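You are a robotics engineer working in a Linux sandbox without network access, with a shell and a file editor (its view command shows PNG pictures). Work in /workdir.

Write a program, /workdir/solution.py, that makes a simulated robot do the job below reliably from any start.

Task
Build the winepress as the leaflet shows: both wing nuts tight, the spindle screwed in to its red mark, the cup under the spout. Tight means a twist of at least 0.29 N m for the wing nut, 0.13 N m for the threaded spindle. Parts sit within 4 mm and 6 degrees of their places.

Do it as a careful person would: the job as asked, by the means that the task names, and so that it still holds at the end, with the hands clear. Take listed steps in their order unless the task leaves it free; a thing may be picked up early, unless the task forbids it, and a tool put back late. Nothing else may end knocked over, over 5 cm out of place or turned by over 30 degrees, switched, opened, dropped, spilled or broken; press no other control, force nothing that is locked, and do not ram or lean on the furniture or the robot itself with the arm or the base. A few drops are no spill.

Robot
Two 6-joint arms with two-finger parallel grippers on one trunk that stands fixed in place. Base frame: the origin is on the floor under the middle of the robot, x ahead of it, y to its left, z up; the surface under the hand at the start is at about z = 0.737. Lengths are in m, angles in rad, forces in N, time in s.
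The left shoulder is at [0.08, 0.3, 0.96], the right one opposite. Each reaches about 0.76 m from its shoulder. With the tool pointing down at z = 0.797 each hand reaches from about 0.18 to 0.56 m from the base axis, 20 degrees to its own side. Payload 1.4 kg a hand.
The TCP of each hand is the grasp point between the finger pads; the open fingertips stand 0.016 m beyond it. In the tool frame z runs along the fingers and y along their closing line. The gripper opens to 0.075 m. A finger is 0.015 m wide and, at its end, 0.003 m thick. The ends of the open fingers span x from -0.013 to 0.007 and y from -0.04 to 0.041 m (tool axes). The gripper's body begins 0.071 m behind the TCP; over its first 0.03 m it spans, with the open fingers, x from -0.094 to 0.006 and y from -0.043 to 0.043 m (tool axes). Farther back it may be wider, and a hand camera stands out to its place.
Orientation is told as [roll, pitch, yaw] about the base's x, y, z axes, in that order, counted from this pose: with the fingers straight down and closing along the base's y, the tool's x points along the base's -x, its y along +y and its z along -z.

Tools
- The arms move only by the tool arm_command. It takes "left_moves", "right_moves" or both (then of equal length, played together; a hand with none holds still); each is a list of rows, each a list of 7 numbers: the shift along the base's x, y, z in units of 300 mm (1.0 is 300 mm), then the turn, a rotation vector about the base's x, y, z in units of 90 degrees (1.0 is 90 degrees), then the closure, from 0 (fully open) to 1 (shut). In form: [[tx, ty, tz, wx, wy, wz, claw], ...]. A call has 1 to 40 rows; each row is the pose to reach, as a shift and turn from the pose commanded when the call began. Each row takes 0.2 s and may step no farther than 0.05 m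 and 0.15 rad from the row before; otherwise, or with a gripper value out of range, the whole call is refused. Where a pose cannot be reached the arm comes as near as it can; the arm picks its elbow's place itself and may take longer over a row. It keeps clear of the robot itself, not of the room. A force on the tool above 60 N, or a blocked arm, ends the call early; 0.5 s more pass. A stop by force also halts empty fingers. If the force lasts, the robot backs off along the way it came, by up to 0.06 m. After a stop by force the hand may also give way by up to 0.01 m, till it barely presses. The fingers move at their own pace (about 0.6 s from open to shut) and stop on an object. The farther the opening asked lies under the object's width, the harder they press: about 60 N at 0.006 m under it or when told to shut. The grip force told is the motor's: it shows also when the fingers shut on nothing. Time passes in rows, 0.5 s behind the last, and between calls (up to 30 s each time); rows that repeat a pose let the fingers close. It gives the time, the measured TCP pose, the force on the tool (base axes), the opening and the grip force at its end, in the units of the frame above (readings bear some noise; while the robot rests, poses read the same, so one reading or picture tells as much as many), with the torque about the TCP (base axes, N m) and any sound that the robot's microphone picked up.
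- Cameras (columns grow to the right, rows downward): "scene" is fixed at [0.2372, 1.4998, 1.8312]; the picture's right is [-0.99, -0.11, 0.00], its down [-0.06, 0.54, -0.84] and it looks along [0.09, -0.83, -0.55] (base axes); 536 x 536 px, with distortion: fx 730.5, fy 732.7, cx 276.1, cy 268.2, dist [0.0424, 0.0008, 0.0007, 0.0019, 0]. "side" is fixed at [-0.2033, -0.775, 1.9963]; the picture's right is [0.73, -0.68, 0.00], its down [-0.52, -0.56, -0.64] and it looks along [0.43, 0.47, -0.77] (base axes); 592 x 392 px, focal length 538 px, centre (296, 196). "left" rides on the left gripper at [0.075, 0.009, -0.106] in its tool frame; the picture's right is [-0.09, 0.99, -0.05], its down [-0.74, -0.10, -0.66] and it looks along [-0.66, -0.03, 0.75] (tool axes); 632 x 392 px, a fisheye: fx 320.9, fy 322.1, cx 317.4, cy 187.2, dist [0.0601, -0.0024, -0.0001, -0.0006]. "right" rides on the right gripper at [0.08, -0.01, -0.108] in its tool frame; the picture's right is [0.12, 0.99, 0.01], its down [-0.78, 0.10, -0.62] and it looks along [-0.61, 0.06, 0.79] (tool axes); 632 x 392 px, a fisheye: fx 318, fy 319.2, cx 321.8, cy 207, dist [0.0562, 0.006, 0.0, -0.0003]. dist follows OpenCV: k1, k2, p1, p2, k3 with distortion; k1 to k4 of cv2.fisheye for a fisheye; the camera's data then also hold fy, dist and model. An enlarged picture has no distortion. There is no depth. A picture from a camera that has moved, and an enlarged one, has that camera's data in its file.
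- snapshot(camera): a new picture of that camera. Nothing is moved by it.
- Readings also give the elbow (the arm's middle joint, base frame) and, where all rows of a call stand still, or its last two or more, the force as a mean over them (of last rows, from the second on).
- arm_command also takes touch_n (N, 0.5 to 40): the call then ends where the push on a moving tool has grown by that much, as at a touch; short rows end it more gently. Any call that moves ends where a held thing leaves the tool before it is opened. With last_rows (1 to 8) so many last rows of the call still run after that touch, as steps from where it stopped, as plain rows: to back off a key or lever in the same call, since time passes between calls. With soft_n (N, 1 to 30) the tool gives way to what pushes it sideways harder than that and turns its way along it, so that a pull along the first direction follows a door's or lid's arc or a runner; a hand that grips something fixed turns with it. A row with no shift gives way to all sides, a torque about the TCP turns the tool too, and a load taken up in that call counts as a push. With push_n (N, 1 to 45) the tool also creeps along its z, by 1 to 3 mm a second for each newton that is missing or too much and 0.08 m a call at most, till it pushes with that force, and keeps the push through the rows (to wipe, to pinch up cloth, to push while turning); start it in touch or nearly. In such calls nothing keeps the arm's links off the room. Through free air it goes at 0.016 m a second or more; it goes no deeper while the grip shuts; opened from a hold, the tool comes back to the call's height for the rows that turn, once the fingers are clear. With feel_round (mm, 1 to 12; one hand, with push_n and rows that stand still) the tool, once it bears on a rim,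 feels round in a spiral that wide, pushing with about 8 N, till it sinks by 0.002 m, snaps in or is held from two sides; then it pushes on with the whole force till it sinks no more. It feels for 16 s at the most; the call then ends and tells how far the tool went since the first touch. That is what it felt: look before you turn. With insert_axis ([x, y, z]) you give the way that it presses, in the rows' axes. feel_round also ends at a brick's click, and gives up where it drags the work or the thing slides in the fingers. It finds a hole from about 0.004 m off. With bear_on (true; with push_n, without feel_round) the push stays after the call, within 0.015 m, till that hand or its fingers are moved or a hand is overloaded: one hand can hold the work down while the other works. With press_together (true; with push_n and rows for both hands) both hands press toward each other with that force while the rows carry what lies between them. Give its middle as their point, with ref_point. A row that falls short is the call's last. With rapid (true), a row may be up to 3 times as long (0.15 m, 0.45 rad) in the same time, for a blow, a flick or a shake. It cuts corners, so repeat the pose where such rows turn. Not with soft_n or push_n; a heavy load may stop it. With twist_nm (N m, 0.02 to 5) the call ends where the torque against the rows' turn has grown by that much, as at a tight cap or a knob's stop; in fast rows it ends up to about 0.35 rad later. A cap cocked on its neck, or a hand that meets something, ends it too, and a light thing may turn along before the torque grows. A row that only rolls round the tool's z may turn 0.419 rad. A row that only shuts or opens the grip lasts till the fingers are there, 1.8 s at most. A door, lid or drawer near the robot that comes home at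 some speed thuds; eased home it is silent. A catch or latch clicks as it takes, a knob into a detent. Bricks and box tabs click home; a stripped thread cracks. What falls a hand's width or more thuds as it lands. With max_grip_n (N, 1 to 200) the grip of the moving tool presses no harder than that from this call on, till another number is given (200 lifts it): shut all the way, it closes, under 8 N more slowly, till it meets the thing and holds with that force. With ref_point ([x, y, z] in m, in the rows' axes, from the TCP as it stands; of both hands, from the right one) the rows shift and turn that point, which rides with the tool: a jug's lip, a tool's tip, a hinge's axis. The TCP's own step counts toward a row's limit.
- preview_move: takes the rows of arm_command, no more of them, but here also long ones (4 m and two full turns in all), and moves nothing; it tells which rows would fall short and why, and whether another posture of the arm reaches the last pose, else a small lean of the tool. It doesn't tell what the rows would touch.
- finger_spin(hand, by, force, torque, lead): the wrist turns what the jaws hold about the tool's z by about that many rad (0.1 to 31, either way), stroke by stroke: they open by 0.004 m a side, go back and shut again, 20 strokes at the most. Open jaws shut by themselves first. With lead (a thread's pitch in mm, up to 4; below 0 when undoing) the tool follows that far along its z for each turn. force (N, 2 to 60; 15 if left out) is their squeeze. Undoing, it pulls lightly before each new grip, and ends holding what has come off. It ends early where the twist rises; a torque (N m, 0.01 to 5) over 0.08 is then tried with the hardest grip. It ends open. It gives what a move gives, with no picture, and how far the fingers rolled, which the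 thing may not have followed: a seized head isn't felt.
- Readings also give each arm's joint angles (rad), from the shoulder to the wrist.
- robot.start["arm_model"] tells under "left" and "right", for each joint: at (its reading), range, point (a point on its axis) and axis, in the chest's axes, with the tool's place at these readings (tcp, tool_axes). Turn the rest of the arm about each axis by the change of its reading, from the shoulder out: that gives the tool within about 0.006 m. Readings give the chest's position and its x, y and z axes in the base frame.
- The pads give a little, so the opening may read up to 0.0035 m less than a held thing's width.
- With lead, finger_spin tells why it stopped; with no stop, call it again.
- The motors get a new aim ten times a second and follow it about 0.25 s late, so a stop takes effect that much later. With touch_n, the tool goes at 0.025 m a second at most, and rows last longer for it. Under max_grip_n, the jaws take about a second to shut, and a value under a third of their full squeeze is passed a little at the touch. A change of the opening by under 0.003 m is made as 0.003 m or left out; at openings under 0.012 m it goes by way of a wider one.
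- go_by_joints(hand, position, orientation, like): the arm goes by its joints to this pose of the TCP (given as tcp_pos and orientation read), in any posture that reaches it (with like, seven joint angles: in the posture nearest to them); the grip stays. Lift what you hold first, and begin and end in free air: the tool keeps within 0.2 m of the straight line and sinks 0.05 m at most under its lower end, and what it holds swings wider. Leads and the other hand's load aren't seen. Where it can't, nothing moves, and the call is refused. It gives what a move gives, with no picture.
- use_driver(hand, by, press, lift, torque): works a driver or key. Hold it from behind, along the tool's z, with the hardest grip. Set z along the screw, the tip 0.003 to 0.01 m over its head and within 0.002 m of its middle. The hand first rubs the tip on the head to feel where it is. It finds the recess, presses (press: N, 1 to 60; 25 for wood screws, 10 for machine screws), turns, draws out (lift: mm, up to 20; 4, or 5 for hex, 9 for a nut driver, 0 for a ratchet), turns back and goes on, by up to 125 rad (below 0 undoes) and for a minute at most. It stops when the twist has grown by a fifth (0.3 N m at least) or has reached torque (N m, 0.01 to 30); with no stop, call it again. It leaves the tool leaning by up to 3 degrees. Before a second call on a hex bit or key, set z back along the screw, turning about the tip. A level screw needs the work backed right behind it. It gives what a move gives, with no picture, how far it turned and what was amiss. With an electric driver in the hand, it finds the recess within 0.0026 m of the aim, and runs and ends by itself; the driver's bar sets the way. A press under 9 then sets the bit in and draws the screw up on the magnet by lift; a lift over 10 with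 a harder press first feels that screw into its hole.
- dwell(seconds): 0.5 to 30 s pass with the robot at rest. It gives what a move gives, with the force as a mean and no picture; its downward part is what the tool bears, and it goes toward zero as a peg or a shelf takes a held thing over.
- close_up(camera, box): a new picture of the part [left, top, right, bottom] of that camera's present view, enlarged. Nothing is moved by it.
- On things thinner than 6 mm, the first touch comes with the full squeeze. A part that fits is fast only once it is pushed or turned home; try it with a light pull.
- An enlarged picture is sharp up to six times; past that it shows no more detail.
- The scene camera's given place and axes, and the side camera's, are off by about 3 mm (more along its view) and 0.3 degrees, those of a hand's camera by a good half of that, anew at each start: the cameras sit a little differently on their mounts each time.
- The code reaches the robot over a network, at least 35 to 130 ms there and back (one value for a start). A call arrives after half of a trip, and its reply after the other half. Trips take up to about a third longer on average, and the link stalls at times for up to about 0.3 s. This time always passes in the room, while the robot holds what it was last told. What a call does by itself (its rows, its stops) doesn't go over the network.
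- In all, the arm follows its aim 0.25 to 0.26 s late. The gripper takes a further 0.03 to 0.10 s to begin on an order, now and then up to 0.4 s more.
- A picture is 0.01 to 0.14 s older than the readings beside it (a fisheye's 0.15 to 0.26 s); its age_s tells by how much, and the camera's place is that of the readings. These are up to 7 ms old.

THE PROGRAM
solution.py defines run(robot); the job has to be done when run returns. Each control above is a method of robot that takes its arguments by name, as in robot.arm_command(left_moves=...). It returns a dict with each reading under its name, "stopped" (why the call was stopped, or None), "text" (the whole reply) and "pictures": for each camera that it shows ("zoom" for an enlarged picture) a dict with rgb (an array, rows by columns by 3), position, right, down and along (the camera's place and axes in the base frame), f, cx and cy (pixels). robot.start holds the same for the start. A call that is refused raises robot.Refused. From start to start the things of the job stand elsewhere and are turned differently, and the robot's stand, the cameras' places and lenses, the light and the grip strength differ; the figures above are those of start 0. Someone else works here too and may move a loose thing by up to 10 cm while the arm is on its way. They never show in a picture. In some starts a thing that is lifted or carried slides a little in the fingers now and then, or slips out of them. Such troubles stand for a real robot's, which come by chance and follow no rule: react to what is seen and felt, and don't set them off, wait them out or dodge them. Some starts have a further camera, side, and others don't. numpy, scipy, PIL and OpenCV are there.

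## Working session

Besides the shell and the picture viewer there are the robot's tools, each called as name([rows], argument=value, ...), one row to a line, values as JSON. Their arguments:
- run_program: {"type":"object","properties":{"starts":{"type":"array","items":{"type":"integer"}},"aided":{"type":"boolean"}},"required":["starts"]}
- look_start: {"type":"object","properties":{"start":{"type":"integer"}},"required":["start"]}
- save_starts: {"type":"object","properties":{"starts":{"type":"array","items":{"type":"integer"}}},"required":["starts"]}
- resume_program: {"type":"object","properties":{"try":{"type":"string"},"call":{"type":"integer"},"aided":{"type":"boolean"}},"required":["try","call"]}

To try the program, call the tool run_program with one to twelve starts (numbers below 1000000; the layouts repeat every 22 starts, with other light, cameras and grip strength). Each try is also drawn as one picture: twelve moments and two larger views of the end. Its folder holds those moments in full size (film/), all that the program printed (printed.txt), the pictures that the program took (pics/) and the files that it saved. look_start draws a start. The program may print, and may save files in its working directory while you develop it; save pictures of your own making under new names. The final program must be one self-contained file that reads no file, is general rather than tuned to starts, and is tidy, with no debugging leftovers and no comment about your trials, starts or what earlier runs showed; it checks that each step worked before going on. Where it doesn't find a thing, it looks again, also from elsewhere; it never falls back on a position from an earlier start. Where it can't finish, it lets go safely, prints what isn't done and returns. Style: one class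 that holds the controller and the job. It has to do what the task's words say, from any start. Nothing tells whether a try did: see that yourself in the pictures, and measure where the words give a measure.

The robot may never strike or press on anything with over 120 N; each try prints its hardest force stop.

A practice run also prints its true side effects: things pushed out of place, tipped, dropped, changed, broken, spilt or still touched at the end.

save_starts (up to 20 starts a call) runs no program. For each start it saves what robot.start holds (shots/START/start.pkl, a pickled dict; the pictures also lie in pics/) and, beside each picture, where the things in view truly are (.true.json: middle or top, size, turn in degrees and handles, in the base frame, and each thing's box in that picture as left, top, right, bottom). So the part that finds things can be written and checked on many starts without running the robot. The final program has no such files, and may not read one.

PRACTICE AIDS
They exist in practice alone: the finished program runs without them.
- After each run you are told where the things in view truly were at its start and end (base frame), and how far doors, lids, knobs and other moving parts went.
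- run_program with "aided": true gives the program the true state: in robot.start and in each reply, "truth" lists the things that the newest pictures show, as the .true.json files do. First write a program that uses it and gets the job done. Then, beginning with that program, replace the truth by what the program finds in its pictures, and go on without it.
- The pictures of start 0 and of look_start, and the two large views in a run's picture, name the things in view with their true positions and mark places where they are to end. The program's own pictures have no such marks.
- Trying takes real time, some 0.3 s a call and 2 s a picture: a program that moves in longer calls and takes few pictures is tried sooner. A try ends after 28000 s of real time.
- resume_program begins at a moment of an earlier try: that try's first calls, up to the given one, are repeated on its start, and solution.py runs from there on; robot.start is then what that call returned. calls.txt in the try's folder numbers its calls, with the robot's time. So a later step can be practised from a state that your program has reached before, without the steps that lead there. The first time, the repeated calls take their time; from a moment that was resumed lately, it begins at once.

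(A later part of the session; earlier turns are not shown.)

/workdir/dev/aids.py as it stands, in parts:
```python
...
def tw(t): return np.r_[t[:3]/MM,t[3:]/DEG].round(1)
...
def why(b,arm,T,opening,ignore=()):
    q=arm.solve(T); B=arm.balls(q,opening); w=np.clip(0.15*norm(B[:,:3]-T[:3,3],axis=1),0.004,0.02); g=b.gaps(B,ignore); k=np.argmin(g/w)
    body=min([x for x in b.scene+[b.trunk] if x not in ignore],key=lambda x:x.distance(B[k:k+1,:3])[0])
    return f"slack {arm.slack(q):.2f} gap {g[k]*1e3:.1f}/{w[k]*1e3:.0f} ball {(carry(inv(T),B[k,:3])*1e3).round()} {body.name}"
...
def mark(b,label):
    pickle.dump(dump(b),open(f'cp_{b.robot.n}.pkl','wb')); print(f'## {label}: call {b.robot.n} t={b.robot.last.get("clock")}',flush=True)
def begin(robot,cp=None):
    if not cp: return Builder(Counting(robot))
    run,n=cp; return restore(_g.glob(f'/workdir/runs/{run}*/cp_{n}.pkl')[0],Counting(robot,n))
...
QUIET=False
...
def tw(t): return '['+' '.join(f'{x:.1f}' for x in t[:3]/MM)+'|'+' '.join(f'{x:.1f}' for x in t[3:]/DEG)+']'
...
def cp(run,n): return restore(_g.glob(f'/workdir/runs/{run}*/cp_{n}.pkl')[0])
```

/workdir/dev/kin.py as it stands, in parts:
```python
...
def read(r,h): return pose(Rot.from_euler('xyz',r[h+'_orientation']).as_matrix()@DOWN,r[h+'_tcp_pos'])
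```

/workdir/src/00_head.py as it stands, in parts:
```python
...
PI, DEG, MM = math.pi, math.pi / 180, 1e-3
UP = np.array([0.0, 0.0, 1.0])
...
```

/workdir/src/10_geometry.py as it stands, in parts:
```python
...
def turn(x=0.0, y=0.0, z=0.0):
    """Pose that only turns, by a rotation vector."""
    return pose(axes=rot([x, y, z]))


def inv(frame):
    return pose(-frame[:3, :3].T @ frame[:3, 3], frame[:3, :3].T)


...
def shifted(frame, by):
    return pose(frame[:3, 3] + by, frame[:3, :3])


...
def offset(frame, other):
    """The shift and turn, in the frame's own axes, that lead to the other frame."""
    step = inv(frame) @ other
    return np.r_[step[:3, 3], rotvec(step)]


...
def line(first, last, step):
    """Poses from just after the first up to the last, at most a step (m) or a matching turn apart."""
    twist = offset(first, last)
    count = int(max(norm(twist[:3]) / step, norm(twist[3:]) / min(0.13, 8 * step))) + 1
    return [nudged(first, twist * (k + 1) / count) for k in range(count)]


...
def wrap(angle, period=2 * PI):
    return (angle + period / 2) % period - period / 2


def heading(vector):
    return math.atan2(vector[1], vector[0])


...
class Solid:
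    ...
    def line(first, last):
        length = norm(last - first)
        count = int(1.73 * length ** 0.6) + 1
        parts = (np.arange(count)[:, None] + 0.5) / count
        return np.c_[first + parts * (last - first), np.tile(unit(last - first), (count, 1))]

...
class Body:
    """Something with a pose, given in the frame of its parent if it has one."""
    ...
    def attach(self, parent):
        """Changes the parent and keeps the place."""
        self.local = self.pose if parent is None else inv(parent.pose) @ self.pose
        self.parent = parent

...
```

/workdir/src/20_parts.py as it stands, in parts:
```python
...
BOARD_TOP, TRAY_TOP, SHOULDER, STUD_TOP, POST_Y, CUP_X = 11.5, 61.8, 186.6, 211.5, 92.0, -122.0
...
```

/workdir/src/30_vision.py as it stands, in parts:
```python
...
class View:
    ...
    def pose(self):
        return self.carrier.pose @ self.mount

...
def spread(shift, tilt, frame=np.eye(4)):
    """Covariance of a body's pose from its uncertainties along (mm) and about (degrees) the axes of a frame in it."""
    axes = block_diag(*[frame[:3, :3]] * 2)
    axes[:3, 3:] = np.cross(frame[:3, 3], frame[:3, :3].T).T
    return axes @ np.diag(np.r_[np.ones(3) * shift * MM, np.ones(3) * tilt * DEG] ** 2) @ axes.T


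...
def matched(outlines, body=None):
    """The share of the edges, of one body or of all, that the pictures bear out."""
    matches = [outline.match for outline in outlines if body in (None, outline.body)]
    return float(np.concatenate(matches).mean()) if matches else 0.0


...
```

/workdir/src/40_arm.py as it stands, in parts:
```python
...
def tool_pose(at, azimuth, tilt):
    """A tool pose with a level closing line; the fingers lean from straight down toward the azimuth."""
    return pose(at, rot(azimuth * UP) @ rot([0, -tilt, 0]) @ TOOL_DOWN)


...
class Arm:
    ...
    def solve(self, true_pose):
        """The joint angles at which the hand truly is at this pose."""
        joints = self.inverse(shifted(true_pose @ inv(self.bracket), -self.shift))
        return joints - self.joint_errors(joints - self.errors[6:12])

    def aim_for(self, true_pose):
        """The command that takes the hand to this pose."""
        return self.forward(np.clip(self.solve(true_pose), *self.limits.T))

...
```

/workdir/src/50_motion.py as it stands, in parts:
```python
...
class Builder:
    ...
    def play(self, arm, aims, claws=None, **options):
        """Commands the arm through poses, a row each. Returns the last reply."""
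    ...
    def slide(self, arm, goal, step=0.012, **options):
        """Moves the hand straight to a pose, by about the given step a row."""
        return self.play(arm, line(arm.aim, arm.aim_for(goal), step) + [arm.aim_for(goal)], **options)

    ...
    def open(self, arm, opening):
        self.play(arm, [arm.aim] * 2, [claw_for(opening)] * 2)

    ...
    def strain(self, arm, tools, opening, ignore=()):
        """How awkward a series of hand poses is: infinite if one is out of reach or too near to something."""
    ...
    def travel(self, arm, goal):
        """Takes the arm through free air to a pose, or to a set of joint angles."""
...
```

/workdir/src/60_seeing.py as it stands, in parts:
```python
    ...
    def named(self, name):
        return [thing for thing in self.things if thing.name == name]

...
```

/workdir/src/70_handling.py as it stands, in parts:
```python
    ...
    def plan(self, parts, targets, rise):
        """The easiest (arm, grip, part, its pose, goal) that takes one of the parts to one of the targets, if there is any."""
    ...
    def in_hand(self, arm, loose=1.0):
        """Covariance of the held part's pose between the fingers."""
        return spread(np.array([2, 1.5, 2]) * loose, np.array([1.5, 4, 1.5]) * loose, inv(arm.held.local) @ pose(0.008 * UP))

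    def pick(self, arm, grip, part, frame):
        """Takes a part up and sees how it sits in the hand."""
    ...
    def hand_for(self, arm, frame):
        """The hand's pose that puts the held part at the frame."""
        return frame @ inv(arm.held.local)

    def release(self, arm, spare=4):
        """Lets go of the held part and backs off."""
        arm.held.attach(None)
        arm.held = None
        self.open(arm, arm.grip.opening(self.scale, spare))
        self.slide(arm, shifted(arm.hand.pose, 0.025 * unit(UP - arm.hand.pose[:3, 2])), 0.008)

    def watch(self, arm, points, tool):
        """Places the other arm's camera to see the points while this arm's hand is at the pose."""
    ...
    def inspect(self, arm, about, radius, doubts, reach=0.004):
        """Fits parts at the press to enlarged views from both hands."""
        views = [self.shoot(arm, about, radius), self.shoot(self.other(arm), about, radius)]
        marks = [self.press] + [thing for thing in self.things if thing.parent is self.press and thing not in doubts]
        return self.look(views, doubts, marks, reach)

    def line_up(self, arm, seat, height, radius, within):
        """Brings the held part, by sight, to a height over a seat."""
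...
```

```bash
cd /workdir && cat dev/aids.py dev/build.py dev/xs.py dev/x3.py dev/ed.py dev/p1.py dev/t2.py dev/lib.py dev/base.py tmp/both.sh tmp/tile.py
```

```text
import pickle, json, time, sys, os, glob as _g
from PIL import Image
np.set_printoptions(precision=2,suppress=True,linewidth=170)
def draw(view,outlines,sc=1):
    im=cv2.resize(view.picture['rgb'],None,fx=sc,fy=sc,interpolation=cv2.INTER_CUBIC)
    for o in outlines:
        if o.view is not view or not len(o): continue
        uv=(view.project(o.body.point(o.local))+0.5)*sc-0.5
        for k,u in enumerate(uv):
            c=(255,255,0) if o.match is None else ((0,255,255) if o.match[k]>0.4 else (255,0,255))
            if np.abs(u).max()<9000: cv2.circle(im,(int(u[0]*16),int(u[1]*16)),6,c,-1,cv2.LINE_AA,4)
    return im
def tile(ims,nc,f='/workdir/tmp/m1.png'):
    H=max(i.shape[0] for i in ims); W=max(i.shape[1] for i in ims); nr=(len(ims)+nc-1)//nc
    o=np.zeros((H*nr,W*nc,3),np.uint8)
    for k,im in enumerate(ims): o[(k//nc)*H:(k//nc)*H+im.shape[0],(k%nc)*W:(k%nc)*W+im.shape[1]]=im
    Image.fromarray(o).save(f)
def truth(i):
    seen={}
    for f in _g.glob(f'/workdir/shots/{i}/pics/*.true.json'):
        for t in json.load(open(f))['things']: seen[(t['name'],tuple(t['centre']))]=t
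    return list(seen.values())
def tw(t): return np.r_[t[:3]/MM,t[3:]/DEG].round(1)
Builder.note=lambda s,*a,**k: print(*a,flush=True,**k)
class Fake:
    def __init__(s,start): s.start=start
def survey_of(i):
    log=pickle.load(open(sorted(_g.glob(f'/workdir/runs/00[89]_start{i}/survey.pkl'))[-1],'rb'))
    b=Builder(Fake(log['start'])); A={a.name:a for a in b.arms}
    return b,[(A[n],View(p,Body('h',gripper_shape(4),read),A[n].mount)) for n,read,p in log['shots']],log
def true_scale(i):
    t={x['name']:x for x in truth(i)}
    return t['cross beam']['size'][0]/0.216, t['slotted foot ring']['foot_top_z'][0]
NAMES={'slotted foot ring':'foot ring','beech stave':'stave','grooved top ring':'top ring','pressing plate':'plate','cross beam':'beam','juice cup':'cup','wing nut':'wing nut'}
def true_world(i):
    sc,z=true_scale(i); out=[]
    for t in truth(i):
        n=NAMES[t['name']]
        if n!='wing nut': out.append(Body(n,SHAPES[n],pose((*t['centre'][:2],z+(n=='stave')*0.006*sc))@turn(z=t['yaw']*DEG),scale=sc*MM))
    return out
import io
class _P(pickle.Pickler):
    def persistent_id(s,o):
        if isinstance(o,Shape):
            return next((('S',n) for n,x in SHAPES.items() if x is o),None)
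        if isinstance(o,type) and o.__name__ in('Body','Arm','Shape','Solid','View','Grasp','Outline','Plan'): return ('C',o.__name__)
class _U(pickle.Unpickler):
    def persistent_load(s,k): return SHAPES[k[1]] if k[0]=='S' else globals()[k[1]]
def dumps(o): f=io.BytesIO(); _P(f).dump(o); return f.getvalue()
def loads(d): return _U(io.BytesIO(d)).load()
def dump(b): return dumps({k:v for k,v in b.__dict__.items() if k!='robot'})
def restore(f,robot=None,cls=None):
    cls=cls or Builder; b=cls.__new__(cls); b.__dict__.update(loads(pickle.load(open(f,'rb')))); b.robot=robot; return b
def why(b,arm,T,opening,ignore=()):
    q=arm.solve(T); B=arm.balls(q,opening); w=np.clip(0.15*norm(B[:,:3]-T[:3,3],axis=1),0.004,0.02); g=b.gaps(B,ignore); k=np.argmin(g/w)
    body=min([x for x in b.scene+[b.trunk] if x not in ignore],key=lambda x:x.distance(B[k:k+1,:3])[0])
    return f"slack {arm.slack(q):.2f} gap {g[k]*1e3:.1f}/{w[k]*1e3:.0f} ball {(carry(inv(T),B[k,:3])*1e3).round()} {body.name}"
class _P(pickle.Pickler):
    def persistent_id(s,o):
        if isinstance(o,Shape): return next((('S',n) for n,x in SHAPES.items() if x is o),None)
        if isinstance(o,type) and o.__name__ in('Body','Arm','Shape','Solid','View','Grip','Outline'): return ('C',o.__name__)
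class Counting:
    """dev proxy: counts calls"""
    def __init__(s,robot,n=0): s.r=robot; s.n=n; s.start=robot.start; s.Refused=robot.Refused; s.last=robot.start
    def __getattr__(s,k):
        f=getattr(s.r,k)
        def g(**a):
            s.n+=1; r=f(**a)
            if 'clock' in r: s.last=r
            odd=[l.replace('; the commanded pose is now the measured one','; =m') for l in r['text'].split('\n') if l and not l.startswith(('clock','left_','right_','chest','left joints','right joints'))]
            if odd and k not in('snapshot','close_up'): print(f'  [{s.n}',*odd,end=']\n')
            return r
        return g
def mark(b,label):
    pickle.dump(dump(b),open(f'cp_{b.robot.n}.pkl','wb')); print(f'## {label}: call {b.robot.n} t={b.robot.last.get("clock")}',flush=True)
def begin(robot,cp=None):
    if not cp: return Builder(Counting(robot))
    run,n=cp; return restore(_g.glob(f'/workdir/runs/{run}*/cp_{n}.pkl')[0],Counting(robot,n))
_look=Builder.look
QUIET=False
def _look2(s,views,doubts,marks=(),reach=0.005):
    h0=[a.hand.pose for a in s.arms]; p0=[p.local for p in doubts]
    o=_look(s,views,doubts,marks,reach); n=getattr(s.robot,'n',0)
    if not QUIET: print(f'  look{n}',*[f'{a.name[0]}{tw(offset(h,a.hand.pose))}' for a,h in zip(s.arms,h0) if any(v.carrier is a.hand for v in views)][:1],*[f'{p.name[:4]} {matched(o,p):.2f}{tw(offset(q,p.local))}' for p,q in zip(doubts,p0)],*[f'{p.name[:4]} {matched(o,p):.2f}' for p in marks])
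    tile([draw(v,o) for v in views],len(views),f'look{n}.jpg')
    return o
Builder.look=_look2
def tw(t): return '['+' '.join(f'{x:.1f}' for x in t[:3]/MM)+'|'+' '.join(f'{x:.1f}' for x in t[3:]/DEG)+']'
def pic(run,n):
    f=_g.glob(f'/workdir/runs/{run}*/pics/{n:03d}_*.png')[0]; p=json.load(open(f[:-3]+'json')); p['rgb']=np.array(Image.open(f).convert('RGB')); return p
def cp(run,n): return restore(_g.glob(f'/workdir/runs/{run}*/cp_{n}.pkl')[0])
"""build.py [experiment.py] [NAME=VALUE ...] -> /workdir/solution.py"""
import sys
exec(open('/workdir/dev/lib.py').read().split('_p=')[0])
text=source()
for a in sys.argv[1:]:
    if a==sys.argv[1]: text+='\n'+open('/workdir/dev/aids.py').read()
    text+='\n'+(a if '=' in a else open(a).read())+'\n'
compile(text,'solution.py','exec'); open('/workdir/solution.py','w').write(text); print(len(text.splitlines()),'lines')
def foot_step(b):
    P=b.press; foot=b.named('foot ring')[0]
    arm,grip,part,sym,goal=b.plan([foot],P.frame((0,0,TRAY_TOP),PI/2),0.16)
    b.pick(arm,grip,part,sym)
    top=shifted(goal,0.165*UP)
    b.watch(arm,P.point([(0,POST_Y,STUD_TOP),(0,-POST_Y,STUD_TOP),(0,0,60)]),b.hand_for(arm,top))
    b.travel(arm,b.hand_for(arm,top))
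    b.look([b.shoot(arm),b.shoot(b.other(arm),top[:3,3],0.13)],{foot:b.in_hand(arm,0.5)},[P])
    for h in (0.165,0.11,0.025):
        g=shifted(goal,h*UP); b.settle(arm,b.hand_for(arm,g),2*MM,1)
    b.look([b.shoot(arm),b.shoot(b.other(arm),g[:3,3],0.13)],{foot:b.in_hand(arm,0.3)},[P])
    b.settle(arm,b.hand_for(arm,g),0.7*MM)
    b.slide(arm,b.hand_for(arm,shifted(goal,-0.006*UP)),0.005)
    b.release(arm)
    b.look([b.shoot(arm),b.shoot(b.other(arm),g[:3,3],0.13)],{foot:spread(2,2)},[P]); print('err',tw(offset(goal,foot.pose)))
    mark(b,'foot')
def slots_of(b):
    foot=b.named('foot ring')[0]; L=[pose(f[:3,3]*b.scale,f[:3,:3]) for f in map(slot_frame,range(10))]
    return foot,sorted(L,key=lambda f:-(foot.pose@f)[0,3])
def stave_above(b,slot):
    P=b.press; foot=b.named('foot ring')[0]
    plan=b.plan([s for s in b.named('stave') if s.parent is not None and s.parent.name=='rack'],foot.pose@slot,0.02)
    if not plan: print('no plan'); return None,None,None
    arm,grip,part,sym,goal=plan; print(arm.name,grip.at,grip.azimuth,grip.tilt); slot=inv(foot.pose)@goal
    mouth=lambda h: foot.pose@slot@pose((14*b.scale+h*MM)*UP)
    b.pick(arm,grip,part,sym)
    b.watch(arm,np.array([mouth(0)[:3,3],mouth(25)[:3,3]]),goal@grip.tool(b.scale))
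    b.travel(arm,b.hand_for(arm,mouth(12)))
    def see(loose,reach):
        b.look([b.shoot(arm,mouth(25)[:3,3],0.065),b.shoot(b.other(arm),mouth(20)[:3,3],0.07)],{part:b.in_hand(arm,loose),foot:level_spread(foot,0.5,0.3,0.05)},[P],reach)
    see(0.5,0.006)
    return arm,mouth,see
def run(robot):
    global QUIET
    b=begin(robot,('012',60)); QUIET=True; P=b.press; s=b.scale
    foot,L=slots_of(b); foot.local=b.press.frame((0,0,TRAY_TOP),heading((inv(b.press.pose)@foot.pose)[:3,0])); foot.attach(P)
    arm,grip,part,frame,goal=b.plan(b.named('beam'),[P.frame((0,0,SHOULDER),PI/2)],0.035); print(arm.name,grip.azimuth,grip.tilt)
    b.pick(arm,grip,part,frame); seat=Body('seat',None,inv(P.pose)@goal,P); E=lambda: tw(offset(seat.pose,part.pose))
    b.watch(arm,P.point([(0,0,STUD_TOP),(0,POST_Y,STUD_TOP),(0,-POST_Y,STUD_TOP)]),b.hand_for(arm,goal))
    b.travel(arm,b.hand_for(arm,shifted(goal,0.04*UP))); b.line_up(arm,seat,25*s+0.0025,0.12,0.8*MM); mark(b,'beam above')
    b.slide(arm,shifted(arm.hand.pose,-0.008*UP),0.0015); print(E(),arm.force)
    b.inspect(arm,part.at,0.12,{part:b.in_hand(arm,.4)}); print(E())
    if offset(seat.pose,part.pose)[2]>0.022: return
    b.slide(arm,b.hand_for(arm,shifted(goal,-0.005*UP)),0.003); print(E(),arm.force)
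    b.inspect(arm,part.at,0.12,{part:b.in_hand(arm,.4)}); print(E())
    b.release(arm); part.attach(P); b.inspect(arm,part.at,0.12,{part:spread(2,1)}); print(E()); mark(b,'beam')
    arm,grip,part,frame,goal=b.plan(b.named('wing nut'),[P.frame((0,-POST_Y,STUD_TOP),k*PI/8) for k in range(8)],0.015); print(arm.name,grip.azimuth,grip.tilt)
    b.pick(arm,grip,part,frame); b.seat=seat=Body('seat',None,inv(P.pose)@goal,P)
    b.watch(arm,np.array([goal[:3,3],goal[:3,3]+.015*UP]),b.hand_for(arm,goal))
    b.travel(arm,b.hand_for(arm,shifted(goal,0.015*UP))); b.line_up(arm,seat,0.002,0.045,0.7*MM); mark(b,'nut above')
def rep(f,*pairs):
    f='/workdir/'+f; s=open(f).read()
    for a,b in zip(pairs[::2],pairs[1::2]):
        assert s.count(a)==1,(s.count(a),a); s=s.replace(a,b)
    open(f,'w').write(s)
def func(f,name,text):
    """replace a def (any indent) by text"""
    import re
    f='/workdir/'+f; L=open(f).read().split('\n'); i=[k for k,l in enumerate(L) if re.match(r'\s*def '+name+r'\(',l)]; assert len(i)==1,name; i=i[0]
    ind=len(L[i])-len(L[i].lstrip()); j=i+1
    while j<len(L) and (not L[j].strip() or len(L[j])-len(L[j].lstrip())>ind): j+=1
    while not L[j-1].strip(): j-=1
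    open(f,'w').write('\n'.join(L[:i]+(text.strip('\n').split('\n') if text else [])+L[j+(not text):]))
exec(open('/workdir/dev/lib.py').read())
def options(b,name,frame,rise,ignore):
    out={}
    for arm in b.arms:
        for gi,g in enumerate(GRIPS[name]):
            c=min(b.strain(arm,[T,shifted(T,rise*UP)],g.opening(b.scale,4),ignore) for T in [frame@s@g.tool(b.scale) for s in symmetries(name)])
            if c<99: out[arm.name[0],gi]=c
    return out
def say(name,A,B):
    both={k:A[k]+B[k] for k in A if k in B}
    if both:
        k=min(both,key=both.get); return f"{k[0]}{GRIPS[name][k[1]].tilt}:{both[k]:.1f}"
    return '['+''.join(sorted({k[0] for k in A}))+'>'+''.join(sorted({k[0] for k in B}))+']'
for i in map(int,sys.argv[1:]):
    b=restore(f'state/survey{i}.pkl'); P=b.press; s=b.scale; t=time.time(); out=[]
    get=lambda n:[p for p in b.things if p.name==n]
    rack=get('full rack')[0]; rack.shape=SHAPES['rack']; b.things+=[Body('stave',SHAPES['stave'],rack.frame(p),scale=s) for p in RACK_PLACES]
    def do(p,target,rise,lift=0.02):
        out.append(p.name[:4]+' '+say(p.name,options(b,p.name,p.pose,lift,[]),options(b,p.name,target,rise,[p]))); p.local=target
    foot=get('foot ring')[0]; do(foot,P.frame((0,0,TRAY_TOP),PI/2),0.158)
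    slots=[foot.pose@pose(f[:3,3]*s,f[:3,:3]) for f in map(slot_frame,range(10))]; slots.sort(key=lambda f:-f[0,3])
    left=get('stave'); o=[]
    for f in slots:
        B=options(b,'stave',f,0.02,[]); best=[]
        As=[options(b,'stave',p.pose,0.03,[]) for p in left]
        k=int(np.argmin([min([A[k]+B[k] for k in A if k in B]+[99]) for A in As])); o.append(say('stave',As[k],B)); left.pop(k).local=f
    out.append('st '+' '.join(o))
    do(get('top ring')[0],P.frame((0,0,TRAY_TOP+70)),0.02)
    do(get('plate')[0],P.frame((0,0,TRAY_TOP)),0.095)
    do(get('beam')[0],P.frame((0,0,SHOULDER),PI/2),0.033)
    for p,y in zip(get('wing nut'),(1,-1)): do(p,P.frame((0,y*POST_Y,SHOULDER+14)),0.02)
    do(get('spindle')[0],P.frame((0,0,SHOULDER)),0.035)
    do(get('cup')[0],P.frame((CUP_X,0,BOARD_TOP)),0.003)
    print(i,'; '.join(out),f'{time.time()-t:.0f}s',flush=True)
exec(open('/workdir/dev/lib.py').read())
for i in map(int,sys.argv[1:]):
    b,shots,log=survey_of(i); t=time.time(); print('==',i,np.round(true_scale(i),3).tolist()); b.register(shots); t1=time.time(); V=[v for _,v in shots]
    b.take_stock(V); print(); err=[]
    T=truth(i); st=np.mean([x['centre'] for x in T if 'stave' in x['name']],0)
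    for n,c in [(NAMES[x['name']],x['centre']) for x in T if 'stave' not in x['name']]+[('full rack',st)]:
        err.append(f"{n[:4]} {min([norm((p.middle-c)[:2]) for p in b.things if p.name==n]+[.999])*1e3:.0f}")
    print('err',*err,f'{t1-t:.0f}+{time.time()-t1:.0f}s')
    tile([draw(v,[Outline(v,p,v.sees(b.scene)) for p in b.things]) for v in V[1:2]+V[3:5]+V[6:7]+V[8:]],3,f'/workdir/tmp/s{i}.png')
    b.robot=None; pickle.dump(dump(b),open(f'/workdir/state/survey{i}.pkl','wb'))
import glob as _g, pickle, json, time, sys, os
def source():
    out=''
    for f in sorted(_g.glob('/workdir/src/[0-9]*.py')):
        t=open(f).read().rstrip('\n')+'\n'
        out+=('' if not out else '\n' if t.startswith('    ') else '\n\n')+t
    return out
_p=f'/workdir/tmp/all_{os.getpid()%8}.py'; open(_p,'w').write(source()); exec(compile(source(),_p,'exec'))
exec(compile(open('/workdir/dev/aids.py').read(),'/workdir/dev/aids.py','exec'))
import numpy as np, cv2, pickle, json, glob
from scipy.spatial.transform import Rotation as Rot
def load(i): return pickle.load(open(f'/workdir/shots/{i}/start.pkl','rb'))
def truth(i):
    seen={}
    for f in glob.glob(f'/workdir/shots/{i}/pics/*.true.json'):
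        for t in json.load(open(f))['things']:
            seen[(t['name'],tuple(t['centre']))]=t
    return list(seen.values())
def proj(p,X):
    R=np.array([p['right'],p['down'],p['along']]); Y=(X-p['position'])@R.T
    x=Y[...,0]/Y[...,2]; y=Y[...,1]/Y[...,2]; m=p.get('model')
    if m=='fisheye':
        r=np.hypot(Y[...,0],Y[...,1])+1e-12; th=np.arctan2(r,Y[...,2]); k=p['dist']; t2=th*th
        td=th*(1+t2*(k[0]+t2*(k[1]+t2*(k[2]+t2*k[3])))); x=Y[...,0]/r*td; y=Y[...,1]/r*td
    elif m=='radial':
        k1,k2,p1,p2,k3=p['dist']; r2=x*x+y*y; g=1+r2*(k1+r2*(k2+r2*k3))
        x,y=x*g+2*p1*x*y+p2*(r2+2*x*x),y*g+p1*(r2+2*y*y)+2*p2*x*y
    return np.stack([p['f']*x+p['cx'],p.get('fy',p['f'])*y+p['cy']],-1)
export OMP_NUM_THREADS=1 OPENBLAS_NUM_THREADS=1
cd /workdir; (python3 $1 $2 > tmp/o1.txt 2>&1 & python3 $1 $3 > tmp/o2.txt 2>&1; wait); cat tmp/o1.txt tmp/o2.txt | sed 's/  */ /g; s/\. / /g'
import sys, numpy as np
from PIL import Image
out=sys.argv[1]; nc=int(sys.argv[2]); sc=float(sys.argv[3])
ims=[Image.open(f).convert('RGB') for f in sys.argv[4:]]
ims=[np.array(i.resize((int(i.width*sc),int(i.height*sc)),Image.LANCZOS)) for i in ims]
H=max(i.shape[0] for i in ims); W=max(i.shape[1] for i in ims)
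nr=(len(ims)+nc-1)//nc
o=np.zeros((H*nr,W*nc,3),np.uint8)
for k,im in enumerate(ims): o[(k//nc)*H:(k//nc)*H+im.shape[0],(k%nc)*W:(k%nc)*W+im.shape[1]]=im
Image.fromarray(o).save(out)
```

```bash
cd /workdir && ls runs/018_start13 runs/018_start13/film pics | head -80; cat runs/018_start13/printed.txt; tail -15 runs/018_start13/calls.txt | cut -c1-200
```

```text
pics:

runs/018_start13:
calls.txt
cp_93.pkl
film
film.png
look63.jpg
look66.jpg
look73.jpg
look79.jpg
look86.jpg
look93.jpg
look96.jpg
pics
printed.txt
solution.py

runs/018_start13/film:
00_95s.png
01_101s.png
02_101s.png
03_107s.png
04_114s.png
05_114s.png
06_122s.png
07_122s.png
08_129s.png
09_137s.png
10_137s.png
11_141s.png
right 135 48
   leg [11.4 -4.1 0.1|-0.7 1.7 0.6]
closed 25.1 26.1 [1.3 1.7 0.2|-0.3 0.4 -0.1]
in hand [1.1 0.3 -0.2|0.1 0.1 -0.1]
   leg [3.3 0.7 -2.2|-0.5 -1.5 -1.9]
   leg [-6.3 1.5 -1.6|0.2 -0.8 -0.1]
   leg [-3.8 -0.2 1.4|0.3 -1.0 -0.2]
line up [-4.5 2.0 -9.8|1.2 0.3 0.0]
line up [1.7 -0.4 1.2|-0.1 -0.2 0.1]
line up [-0.2 0.3 -2.0|0.2 0.2 0.1]
## beam above: call 93 t=138.3
[0.4 -1.8 23.2|-0.2 -0.2 -0.1] [ 1.6  0.7 -0.7]
[0.6 -1.6 23.3|-0.2 -0.2 -0.1]
82 127.9 s arm_command
83 129.3 s arm_command
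84 130.8 s arm_command
85 130.8 s close_up
86 131.0 s close_up
87 132.7 s arm_command
88 134.1 s arm_command
89 135.5 s arm_command
90 136.9 s arm_command
91 138.3 s arm_command
92 138.4 s close_up
93 138.5 s close_up
94 140.6 s arm_command
95 140.7 s close_up
96 140.9 s close_up
```

View /workdir/start0/pics/000_side.png

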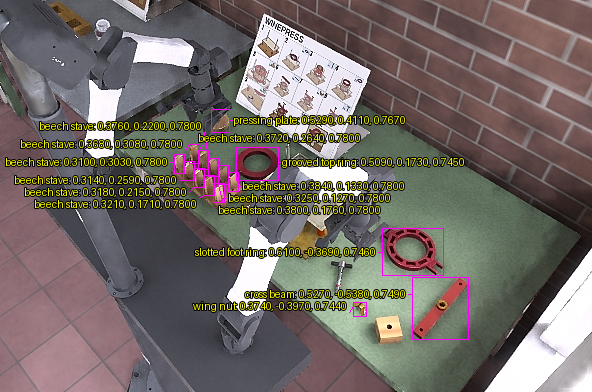

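```bash
cd /workdir && cat >> dev/xs.py <<'EOF'
def seek(b,arm,seat,entry,radius,push=0.004,wig=0.0015,tries=8):
    """press lightly and steer toward the seat until the part has sunk below the entry height"""
    part=arm.held; E=lambda: tw(offset(seat.pose,part.pose))
    base=arm.aim_for(b.hand_for(arm,shifted(seat.pose,(entry-push)*UP)))
    b.play(arm,line(arm.aim,base,0.0015)+[base]); print('down',E(),arm.force)
    for k in range(tries):
        e=part.at-seat.at
        if e[2]<entry-0.0025: return True
        if k%3==2:
            b.inspect(arm,part.at,radius,{part:b.in_hand(arm,.4)}); e=part.at-seat.at; print('seen',E())
        base=shifted(base,-0.6*e*[1,1,0]-0.0005*UP)
        rows=[shifted(base,wig*np.array([math.cos(a),math.sin(a),0])) for a in np.arange(0,2*PI+.1,PI/3)]+[base]
        b.play(arm,rows); print('wig',k,E(),arm.force,tw(offset(pose(arm.read[:3,3]),pose(arm.aim[:3,3]))))
    return False
EOF
cat > dev/x3.py <<'EOF'
def run(robot):
    global QUIET
    b=begin(robot,('018',93)); QUIET=True; P=b.press; s=b.scale
    arm=b.arms[1]; part=arm.held
    goal=min([P.frame((0,0,SHOULDER),y) for y in (PI/2,-PI/2)],key=lambda g:norm(offset(g,part.pose)[3:]))
    seat=Body('seat',None,inv(P.pose)@goal,P); E=lambda: tw(offset(seat.pose,part.pose))
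    if not seek(b,arm,seat,0.0233,0.12): return
    b.slide(arm,b.hand_for(arm,shifted(goal,-0.005*UP)),0.003); print(E(),arm.force)
    b.inspect(arm,part.at,0.12,{part:b.in_hand(arm,.4)}); print(E())
    b.release(arm); part.attach(P); b.inspect(arm,part.at,0.12,{part:spread(2,1)}); print(E()); mark(b,'beam')
    arm,grip,part,frame,goal=b.plan(b.named('wing nut'),[P.frame((0,-POST_Y,STUD_TOP),k*PI/8) for k in range(8)],0.015); print(arm.name,grip.azimuth,grip.tilt)
    b.pick(arm,grip,part,frame); b.seat=seat=Body('seat',None,inv(P.pose)@goal,P)
    b.watch(arm,np.array([goal[:3,3],goal[:3,3]+.015*UP]),b.hand_for(arm,goal))
    b.travel(arm,b.hand_for(arm,shifted(goal,0.015*UP))); b.line_up(arm,seat,0.002,0.045,0.7*MM); mark(b,'nut above')
EOF
python3 dev/build.py dev/xs.py dev/x3.py
```

```text
1572 lines
```

resume_program(try="018_start13", call=93)

```text
start 13: the program ran to its end; ended at 192 s after 40 calls; force stops 0; side effects: winepress nut0 is still touched; picture: runs/019_start13/film.png
truly, at the start (base frame, m): slotted foot ring middle [0.658, -0.249, 0.75], turned 41.0 degrees; beech stave middle [0.344, 0.292, 0.783], turned -180.0 degrees; beech stave middle [0.344, 0.248, 0.783], turned -180.0 degrees; beech stave middle [0.344, 0.204, 0.783], turned -180.0 degrees; beech stave middle [0.345, 0.161, 0.783], turned -180.0 degrees; beech stave middle [0.345, 0.117, 0.783], turned -180.0 degrees; beech stave middle [0.402, 0.292, 0.783], turned -180.0 degrees; beech stave middle [0.402, 0.248, 0.783], turned -180.0 degrees; beech stave middle [0.403, 0.205, 0.783], turned -180.0 degrees; beech stave middle [0.403, 0.161, 0.783], turned -3.0 degrees; beech stave middle [0.403, 0.117, 0.783], turned -180.0 degrees; grooved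 top ring middle [0.592, 0.184, 0.749], turned -30.0 degrees; pressing plate middle [0.546, 0.364, 0.77], turned 73.0 degrees; cross beam middle [0.459, -0.326, 0.753], turned -115.0 degrees; juice cup middle [0.3, -0.005, 0.762], turned -94.0 degrees; wing nut middle [0.313, -0.228, 0.748], turned -15.0 degrees
truly, at the end (base frame, m): slotted foot ring middle [0.51, -0.043, 0.81], turned 87.0 degrees; beech stave middle [0.344, 0.292, 0.783], turned -180.0 degrees; beech stave middle [0.344, 0.248, 0.783], turned -180.0 degrees; beech stave middle [0.344, 0.204, 0.783], turned -180.0 degrees; beech stave middle [0.345, 0.161, 0.783], turned -180.0 degrees; beech stave middle [0.345, 0.117, 0.783], turned -180.0 degrees; beech stave middle [0.402, 0.292, 0.783], turned -180.0 degrees; beech stave middle [0.402, 0.248, 0.783], turned -180.0 degrees; beech stave middle [0.403, 0.205, 0.783], turned -180.0 degrees; beech stave middle [0.403, 0.161, 0.783], turned -3.0 degrees; beech stave middle [0.403, 0.117, 0.783], turned -180.0 degrees; grooved top ring middle [0.592, 0.184, 0.749], turned -30.0 degrees; pressing plate middle [0.546, 0.364, 0.77], turned 73.0 degrees; cross beam middle [0.508, -0.044, 0.934], turned -93.0 degrees; juice cup middle [0.3, -0.005, 0.762], turned -94.0 degrees; wing nut middle [0.503, -0.132, 0.962], turned 110.0 degrees
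down [0.7 -1.1 22.1|-0.1 -0.3 -0.1] [ 1.3  0.3 -0.6]
wig 0 [0.9 -0.3 19.9|-0.2 -0.2 0.1] [ 0.8  0.6 -2.5] [0.8 1.1 -1.2|0.0 0.0 0.0]
[1.4 -0.9 -0.8|0.2 -0.0 -0.0] [ 0.7  0.1 -0.6]
[0.5 -1.1 -0.6|0.4 0.0 0.1]
[0.5 -0.8 -1.7|-0.0 0.3 0.2]
## beam: call 102 t=148.7
right 90 64
   leg [-4.2 -0.9 5.0|-0.5 1.2 1.2]
closed 39.3 40.8 [-1.8 -0.2 -3.1|0.1 -0.9 0.2]
in hand [0.8 0.2 -1.4|0.0 -1.3 -0.3]
   leg [-0.9 -2.1 1.2|0.9 -0.2 1.2]
   leg [-3.0 -1.6 -0.1|1.2 -0.3 0.0]
   leg [-1.3 0.4 -0.4|0.2 -0.4 0.1]
line up [-0.6 -2.4 -10.7|-0.0 -0.3 0.4]
line up [-1.1 -0.8 0.5|0.4 0.2 0.2]
line up [0.0 0.3 -0.4|0.2 0.0 0.1]
## nut above: call 133 t=192.1
```

```bash
cd /workdir && ls runs/019_start13/*.jpg && python3 tmp/tile.py tmp/m1.png 2 1 $(ls runs/019_start13/pics/*.png | tail -2)
```

```text
runs/019_start13/look102.jpg
runs/019_start13/look106.jpg
runs/019_start13/look108.jpg
runs/019_start13/look115.jpg
runs/019_start13/look121.jpg
runs/019_start13/look128.jpg
runs/019_start13/look133.jpg
runs/019_start13/look98.jpg
```

View /workdir/tmp/m1.png

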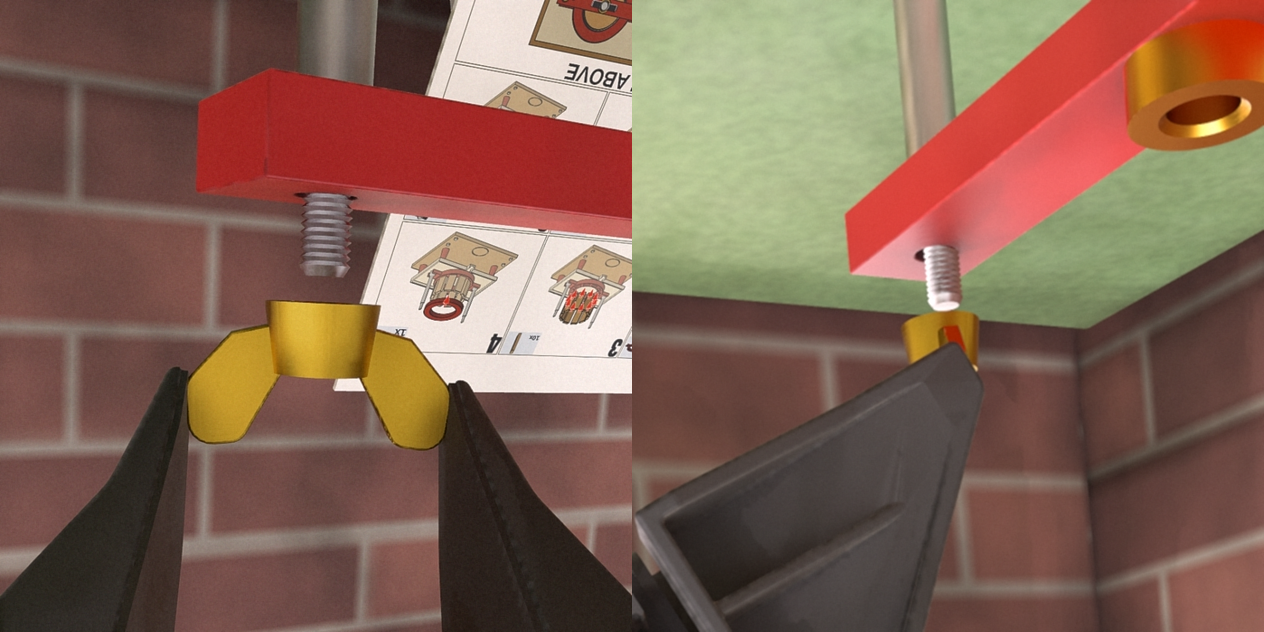

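```bash
cd /workdir && cat >> dev/xs.py <<'EOF'
def about(axis_at,T,angle):
    return pose(axis_at)@turn(z=angle)@pose(-axis_at)@T
def yaw_range(b,arm,T,centre,ignore,opening):
    out=[]
    for way in (1,-1):
        a=0
        while abs(a)<PI and b.strain(arm,[about(centre,T,a+way*4*DEG)],opening,ignore)<2.5: a+=way*4*DEG
        print('limit',round(a/DEG),why(b,arm,about(centre,T,a+way*4*DEG),opening,ignore),arm.solve(about(centre,T,a)))
        out.append(a)
    return out
EOF
cat > tmp/a.py <<'EOF'
exec(open('/workdir/dev/lib.py').read()); exec(open('/workdir/dev/xs.py').read())
b=cp('019',133); arm=b.arms[1]; print(arm.joints, b.seat.at)
yaw_range(b,arm,b.hand_for(arm,shifted(b.seat.pose,-0.003*UP)),b.seat.at,[arm.held],arm.opening)
for tilt in (10,20,30,40,50,60,70,80,90):
    print(tilt); T=tool_pose(b.seat.at+0.01*UP,heading(b.seat.at-arm.base),tilt*DEG)@pose(-0.012*UP)
    yaw_range(b,arm,T,b.seat.at,[arm.held,b.press]+b.named('beam'),arm.opening)
EOF
python3 tmp/a.py
```

```text
[ 0.37  0.13  2.09 -0.11  0.04 -0.02] [ 0.51 -0.13  0.94]
limit 72 slack -0.09 gap 45.8/12 ball [ -6. -31. -76.] beam [ 0.07  0.8   0.95  1.38 -1.07 -1.53]
limit -72 slack -0.15 gap 32.6/19 ball [  38.   -5. -118.] beam [0.65 0.83 0.9  1.43 1.12 1.5 ]
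10
limit 0 slack -0.27 gap 123.5/20 ball [ 208.   19. -136.] trunk [ 0.37  1.15  0.09  1.79  0.03 -0.03]
limit 0 slack -0.27 gap 123.9/20 ball [ 208.  -14. -136.] trunk [ 0.37  1.15  0.09  1.79  0.03 -0.03]
20
limit 44 slack 0.03 gap 91.8/20 ball [ 113.  196. -210.] trunk [ 0.34  0.86  0.63  1.46 -0.22 -0.8 ]
limit -44 slack 0.02 gap 90.0/20 ball [ 116. -191. -207.] trunk [0.39 0.88 0.6  1.48 0.27 0.73]
30
limit 64 slack -0.01 gap 94.9/20 ball [  18.  243. -196.] trunk [ 0.27  0.82  0.72  1.46 -0.46 -1.2 ]
limit -64 slack -0.02 gap 81.9/20 ball [  22. -239. -196.] trunk [0.46 0.83 0.7  1.47 0.51 1.13]
40
limit 68 slack 0.02 gap 94.4/20 ball [ -24.  252. -198.] trunk [ 0.2   0.78  0.84  1.4  -0.65 -1.32]
limit -68 slack 0.02 gap 70.9/20 ball [ -20. -249. -199.] trunk [0.52 0.79 0.83 1.4  0.7  1.24]
50
limit 72 slack -0.07 gap 107.5/20 ball [ -53.  248. -178.] trunk [ 0.15  0.82  0.84  1.44 -0.84 -1.46]
limit -72 slack -0.06 gap 72.8/20 ball [ -50. -246. -181.] trunk [0.58 0.82 0.84 1.43 0.89 1.38]
60
limit 72 slack -0.07 gap 110.7/20 ball [ -76.  246. -175.] trunk [ 0.09  0.81  0.93  1.39 -1.02 -1.52]
limit -72 slack -0.06 gap 67.1/20 ball [ -76. -245. -178.] trunk [0.63 0.81 0.94 1.37 1.07 1.44]
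70
limit 72 slack -0.17 gap 120.4/20 ball [  88.  -10. -115.] foot ring [ 0.05  0.84  0.98  1.39 -1.19 -1.61]
limit -72 slack -0.14 gap 68.1/20 ball [ -92. -237. -168.] trunk [0.68 0.83 1.   1.36 1.25 1.52]
80
limit 68 slack 0.00 gap 110.1/20 ball [-132.  238. -172.] trunk [ 0.02  0.73  1.29  0.99 -1.37 -1.41]
limit -72 slack -0.52 gap 57.4/20 ball [  88.  -10. -115.] foot ring [0.71 0.9  0.98 1.47 1.42 1.69]
90
limit 64 slack 0.00 gap 62.8/20 ball [-211.  274. -168.] trunk [-0.    0.65  1.88 -0.88 -1.46 -0.05]
limit -60 slack 0.03 gap 33.9/20 ball [  88.  -10. -115.] foot ring [ 0.73  0.62  1.94 -0.92  1.43 -0.02]
```

```bash
cd /workdir && cat > dev/x5.py <<'EOF'
def run(robot):
    global QUIET
    b=begin(robot,('019',133)); QUIET=True; P=b.press; s=b.scale
    arm=b.arms[1]; part=arm.held; seat=b.seat
    def E(l): print(l,tw(offset(seat.pose,part.pose)),'lag',tw(offset(pose(arm.read[:3,3]),pose(arm.aim[:3,3],(arm.aim@inv(arm.read))[:3,:3]))),arm.force,b.robot.last['right_ft_torque'],round(arm.opening/MM,1))
    def see(): b.inspect(arm,seat.at+0.008*UP,0.045,{part:b.in_hand(arm,.4)}); E('seen')
    b.slide(arm,b.hand_for(arm,shifted(seat.pose,-0.005*UP)),0.0015); E('down'); see()
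    base=b.hand_for(arm,shifted(seat.pose,-0.006*UP))
    def go(a0,a1,z=0):
        b.play(arm,[arm.aim_for(about(seat.at,shifted(base,z*UP),a*DEG)) for a in np.linspace(a0,a1,int(abs(a1-a0)/4)+2)]); E(f'to {a1}')
    go(0,45); see(); go(45,0); go(0,-50); see(); mark(b,'turned')
    go(-50,-50,0.008); go(-50,-50,0.012); see()
EOF
python3 dev/build.py dev/xs.py dev/x5.py
```

```text
1580 lines
```

resume_program(try="019_start13", call=133)

```text
start 13: the program ran to its end; ended at 208 s after 14 calls; force stops 0; side effects: winepress nut0 is still touched; picture: runs/020_start13/film.png
truly, at the start (base frame, m): slotted foot ring middle [0.658, -0.249, 0.75], turned 41.0 degrees; beech stave middle [0.344, 0.292, 0.783], turned -180.0 degrees; beech stave middle [0.344, 0.248, 0.783], turned -180.0 degrees; beech stave middle [0.344, 0.204, 0.783], turned -180.0 degrees; beech stave middle [0.345, 0.161, 0.783], turned -180.0 degrees; beech stave middle [0.345, 0.117, 0.783], turned -180.0 degrees; beech stave middle [0.402, 0.292, 0.783], turned -180.0 degrees; beech stave middle [0.402, 0.248, 0.783], turned -180.0 degrees; beech stave middle [0.403, 0.205, 0.783], turned -180.0 degrees; beech stave middle [0.403, 0.161, 0.783], turned -3.0 degrees; beech stave middle [0.403, 0.117, 0.783], turned -180.0 degrees; grooved top ring middle [0.592, 0.184, 0.749], turned -30.0 degrees; pressing plate middle [0.546, 0.364, 0.77], turned 73.0 degrees; cross beam middle [0.459, -0.326, 0.753], turned -115.0 degrees; juice cup middle [0.3, -0.005, 0.762], turned -94.0 degrees; wing nut middle [0.313, -0.228, 0.748], turned -15.0 degrees
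truly, at the end (base frame, m): slotted foot ring middle [0.51, -0.043, 0.81], turned 87.0 degrees; beech stave middle [0.344, 0.292, 0.783], turned -180.0 degrees; beech stave middle [0.344, 0.248, 0.783], turned -180.0 degrees; beech stave middle [0.344, 0.204, 0.783], turned -180.0 degrees; beech stave middle [0.345, 0.161, 0.783], turned -180.0 degrees; beech stave middle [0.345, 0.117, 0.783], turned -180.0 degrees; beech stave middle [0.402, 0.292, 0.783], turned -180.0 degrees; beech stave middle [0.402, 0.248, 0.783], turned -180.0 degrees; beech stave middle [0.403, 0.205, 0.783], turned -180.0 degrees; beech stave middle [0.403, 0.161, 0.783], turned -3.0 degrees; beech stave middle [0.403, 0.117, 0.783], turned -180.0 degrees; grooved top ring middle [0.592, 0.184, 0.749], turned -30.0 degrees; pressing plate middle [0.546, 0.364, 0.77], turned 73.0 degrees; cross beam middle [0.508, -0.044, 0.934], turned -93.0 degrees; juice cup middle [0.3, -0.005, 0.762], turned -94.0 degrees; wing nut middle [0.504, -0.132, 0.954], turned 61.0 degrees
down [-0.9 0.2 -2.3|0.0 0.0 0.0] lag [0.1 -0.8 -2.6|-0.0 0.0 -0.0] [ 0.  -0.4  0.9] [0.01, 0.04, 0.0] 39.3
seen [-0.1 0.0 -2.2|-0.3 -0.0 -0.2] lag [0.1 -0.8 -2.6|-0.0 0.0 -0.0] [ 0.  -0.4  0.9] [0.01, 0.04, 0.0] 39.3
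to 45 [0.5 5.3 0.2|1.1 -0.4 44.1] lag [-5.8 -0.5 -4.7|-0.3 0.9 1.2] [-2.7 -0.3 -0.2] [-0.03, 0.0, -0.03] 39.3
seen [2.1 6.5 -0.0|1.1 0.1 44.2] lag [-5.8 -0.5 -4.7|-0.3 0.9 1.2] [-2.7 -0.3 -0.2] [-0.03, 0.0, -0.03] 39.3
to 0 [-1.9 -0.1 -4.2|0.7 -0.3 2.5] lag [-2.2 -1.5 -2.8|-0.1 1.1 -0.9] [ 0.4 -0.5 -0.6] [0.06, 0.04, 0.01] 39.3
to -50 [-1.0 -1.8 -4.3|0.0 -0.8 -48.3] lag [0.7 0.0 -1.7|1.0 -0.3 -0.7] [-3.3 -3.   0.3] [0.12, 0.0, 0.01] 39.3
seen [0.5 1.2 -6.2|1.5 -1.3 -48.4] lag [0.7 0.0 -1.7|1.0 -0.3 -0.7] [-3.3 -3.   0.3] [0.12, 0.0, 0.01] 39.3
## turned: call 143 t=204.9
to -50 [-0.5 0.7 -4.6|1.2 -0.9 -48.7] lag [-0.4 -0.5 5.7|0.5 -0.8 -0.5] [  5.8  -5.2 -10.7] [-0.18, -0.13, 0.0] 39.3
to -50 [-1.0 0.4 -3.8|0.7 -0.6 -48.5] lag [-0.1 -0.7 8.8|0.1 -1.3 -0.7] [  8.3  -5.7 -14.1] [-0.14, -0.13, 0.06] 39.3
seen [0.1 0.6 -5.9|-0.2 -0.6 -48.7] lag [-0.1 -0.7 8.8|0.1 -1.3 -0.7] [  8.3  -5.7 -14.1] [-0.14, -0.13, 0.06] 39.3
```

```bash
cd /workdir && cat > dev/x5.py <<'EOF'
def run(robot):
    global QUIET
    b=begin(robot,('020',143)); QUIET=True; P=b.press; s=b.scale
    arm=b.arms[1]; part=arm.held; seat=b.seat
    def E(l): print(l,'lag',tw(offset(pose(arm.read[:3,3]),pose(arm.aim[:3,3]))).split('|')[0],arm.force)
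    def see(yaw=10):
        o=b.inspect(arm,seat.at+0.004*UP,0.045,{part:spread([.1,.1,1],[.2,.2,yaw])},0.006); print('seen',tw(offset(seat.pose,part.pose)),round(matched(o,part),2))
    b.release(arm); e=offset(seat.pose,part.pose); part.parent=P; part.local=seat.local@pose(e[2]*UP)@turn(z=e[5]); see()
    b.open(arm,0.0)
    az=heading(seat.at-arm.base)
    def tip(phi,z=12,r=17):
        psi=az+PI-phi*DEG
        return tool_pose(part.at+s*np.array([r*math.cos(psi),r*math.sin(psi),z]),az,45*DEG)@pose(-0.014*UP)
    def wing(): return wrap(az+PI-heading(part.pose[:3,0]),PI)/DEG
    for k in range(12):
        w=wing(); print('wing',round(w)); p0=w-45
        b.slide(arm,tip(p0,34)); b.slide(arm,tip(p0),0.005)
        for a0,a1 in zip(np.linspace(p0,140,5),np.linspace(p0,140,5)[1:]):
            b.play(arm,[arm.aim_for(tip(a)) for a in np.linspace(a0,a1,4)[1:]])
            if k<2 or norm(arm.force)>7: E(f' {a1:.0f}')
            if norm(arm.aim[:3,3]-arm.read[:3,3])>0.009: E('stall'); see(60); mark(b,'stall'); return
        part.local=part.local@turn(z=-(140+15-w)*DEG); see()
        b.slide(arm,tip(130,34))
EOF
python3 dev/build.py dev/xs.py dev/x5.py
```

```text
1591 lines
```

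resume_program(try="020_start13", call=143)

```text
start 13: the program ran to its end; ended at 226 s after 19 calls; force stops 0; side effects: winepress nut0 is still touched; picture: runs/021_start13/film.png
truly, at the start (base frame, m): slotted foot ring middle [0.658, -0.249, 0.75], turned 41.0 degrees; beech stave middle [0.344, 0.292, 0.783], turned -180.0 degrees; beech stave middle [0.344, 0.248, 0.783], turned -180.0 degrees; beech stave middle [0.344, 0.204, 0.783], turned -180.0 degrees; beech stave middle [0.345, 0.161, 0.783], turned -180.0 degrees; beech stave middle [0.345, 0.117, 0.783], turned -180.0 degrees; beech stave middle [0.402, 0.292, 0.783], turned -180.0 degrees; beech stave middle [0.402, 0.248, 0.783], turned -180.0 degrees; beech stave middle [0.403, 0.205, 0.783], turned -180.0 degrees; beech stave middle [0.403, 0.161, 0.783], turned -3.0 degrees; beech stave middle [0.403, 0.117, 0.783], turned -180.0 degrees; grooved top ring middle [0.592, 0.184, 0.749], turned -30.0 degrees; pressing plate middle [0.546, 0.364, 0.77], turned 73.0 degrees; cross beam middle [0.459, -0.326, 0.753], turned -115.0 degrees; juice cup middle [0.3, -0.005, 0.762], turned -94.0 degrees; wing nut middle [0.313, -0.228, 0.748], turned -15.0 degrees
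truly, at the end (base frame, m): slotted foot ring middle [0.51, -0.043, 0.81], turned 87.0 degrees; beech stave middle [0.344, 0.292, 0.783], turned -180.0 degrees; beech stave middle [0.344, 0.248, 0.783], turned -180.0 degrees; beech stave middle [0.344, 0.204, 0.783], turned -180.0 degrees; beech stave middle [0.345, 0.161, 0.783], turned -180.0 degrees; beech stave middle [0.345, 0.117, 0.783], turned -180.0 degrees; beech stave middle [0.402, 0.292, 0.783], turned -180.0 degrees; beech stave middle [0.402, 0.248, 0.783], turned -180.0 degrees; beech stave middle [0.403, 0.205, 0.783], turned -180.0 degrees; beech stave middle [0.403, 0.161, 0.783], turned -3.0 degrees; beech stave middle [0.403, 0.117, 0.783], turned -180.0 degrees; grooved top ring middle [0.592, 0.184, 0.749], turned -30.0 degrees; pressing plate middle [0.546, 0.364, 0.77], turned 73.0 degrees; cross beam middle [0.508, -0.044, 0.934], turned -93.0 degrees; juice cup middle [0.3, -0.005, 0.762], turned -94.0 degrees; wing nut middle [0.504, -0.132, 0.954], turned -127.0 degrees
seen [-0.0 0.1 -6.4|-0.2 -0.1 -54.1] 0.51
wing -35
 -25 lag [-4.6 -0.3 -3.8 [ 2.6 -0.2  0.4]
 30 lag [-4.8 4.8 -3.7 [-0.1 -3.3 -1.1]
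 85 lag [0.2 8.1 -3.2 [-5.6 -4.5  4.1]
 140 lag [-1.0 5.4 -3.9 [-2.2 -2.3  2.1]
seen [0.1 0.3 -6.7|-0.1 0.5 148.0] 0.57
wing -57
 -41 lag [-10.5 -4.7 -8.5 [5.7 0.6 0. ]
stall lag [-10.5 -4.7 -8.5 [5.7 0.6 0. ]
seen [-0.1 0.5 -6.6|-0.4 0.6 123.6] 0.64
## stall: call 162 t=225.4
```

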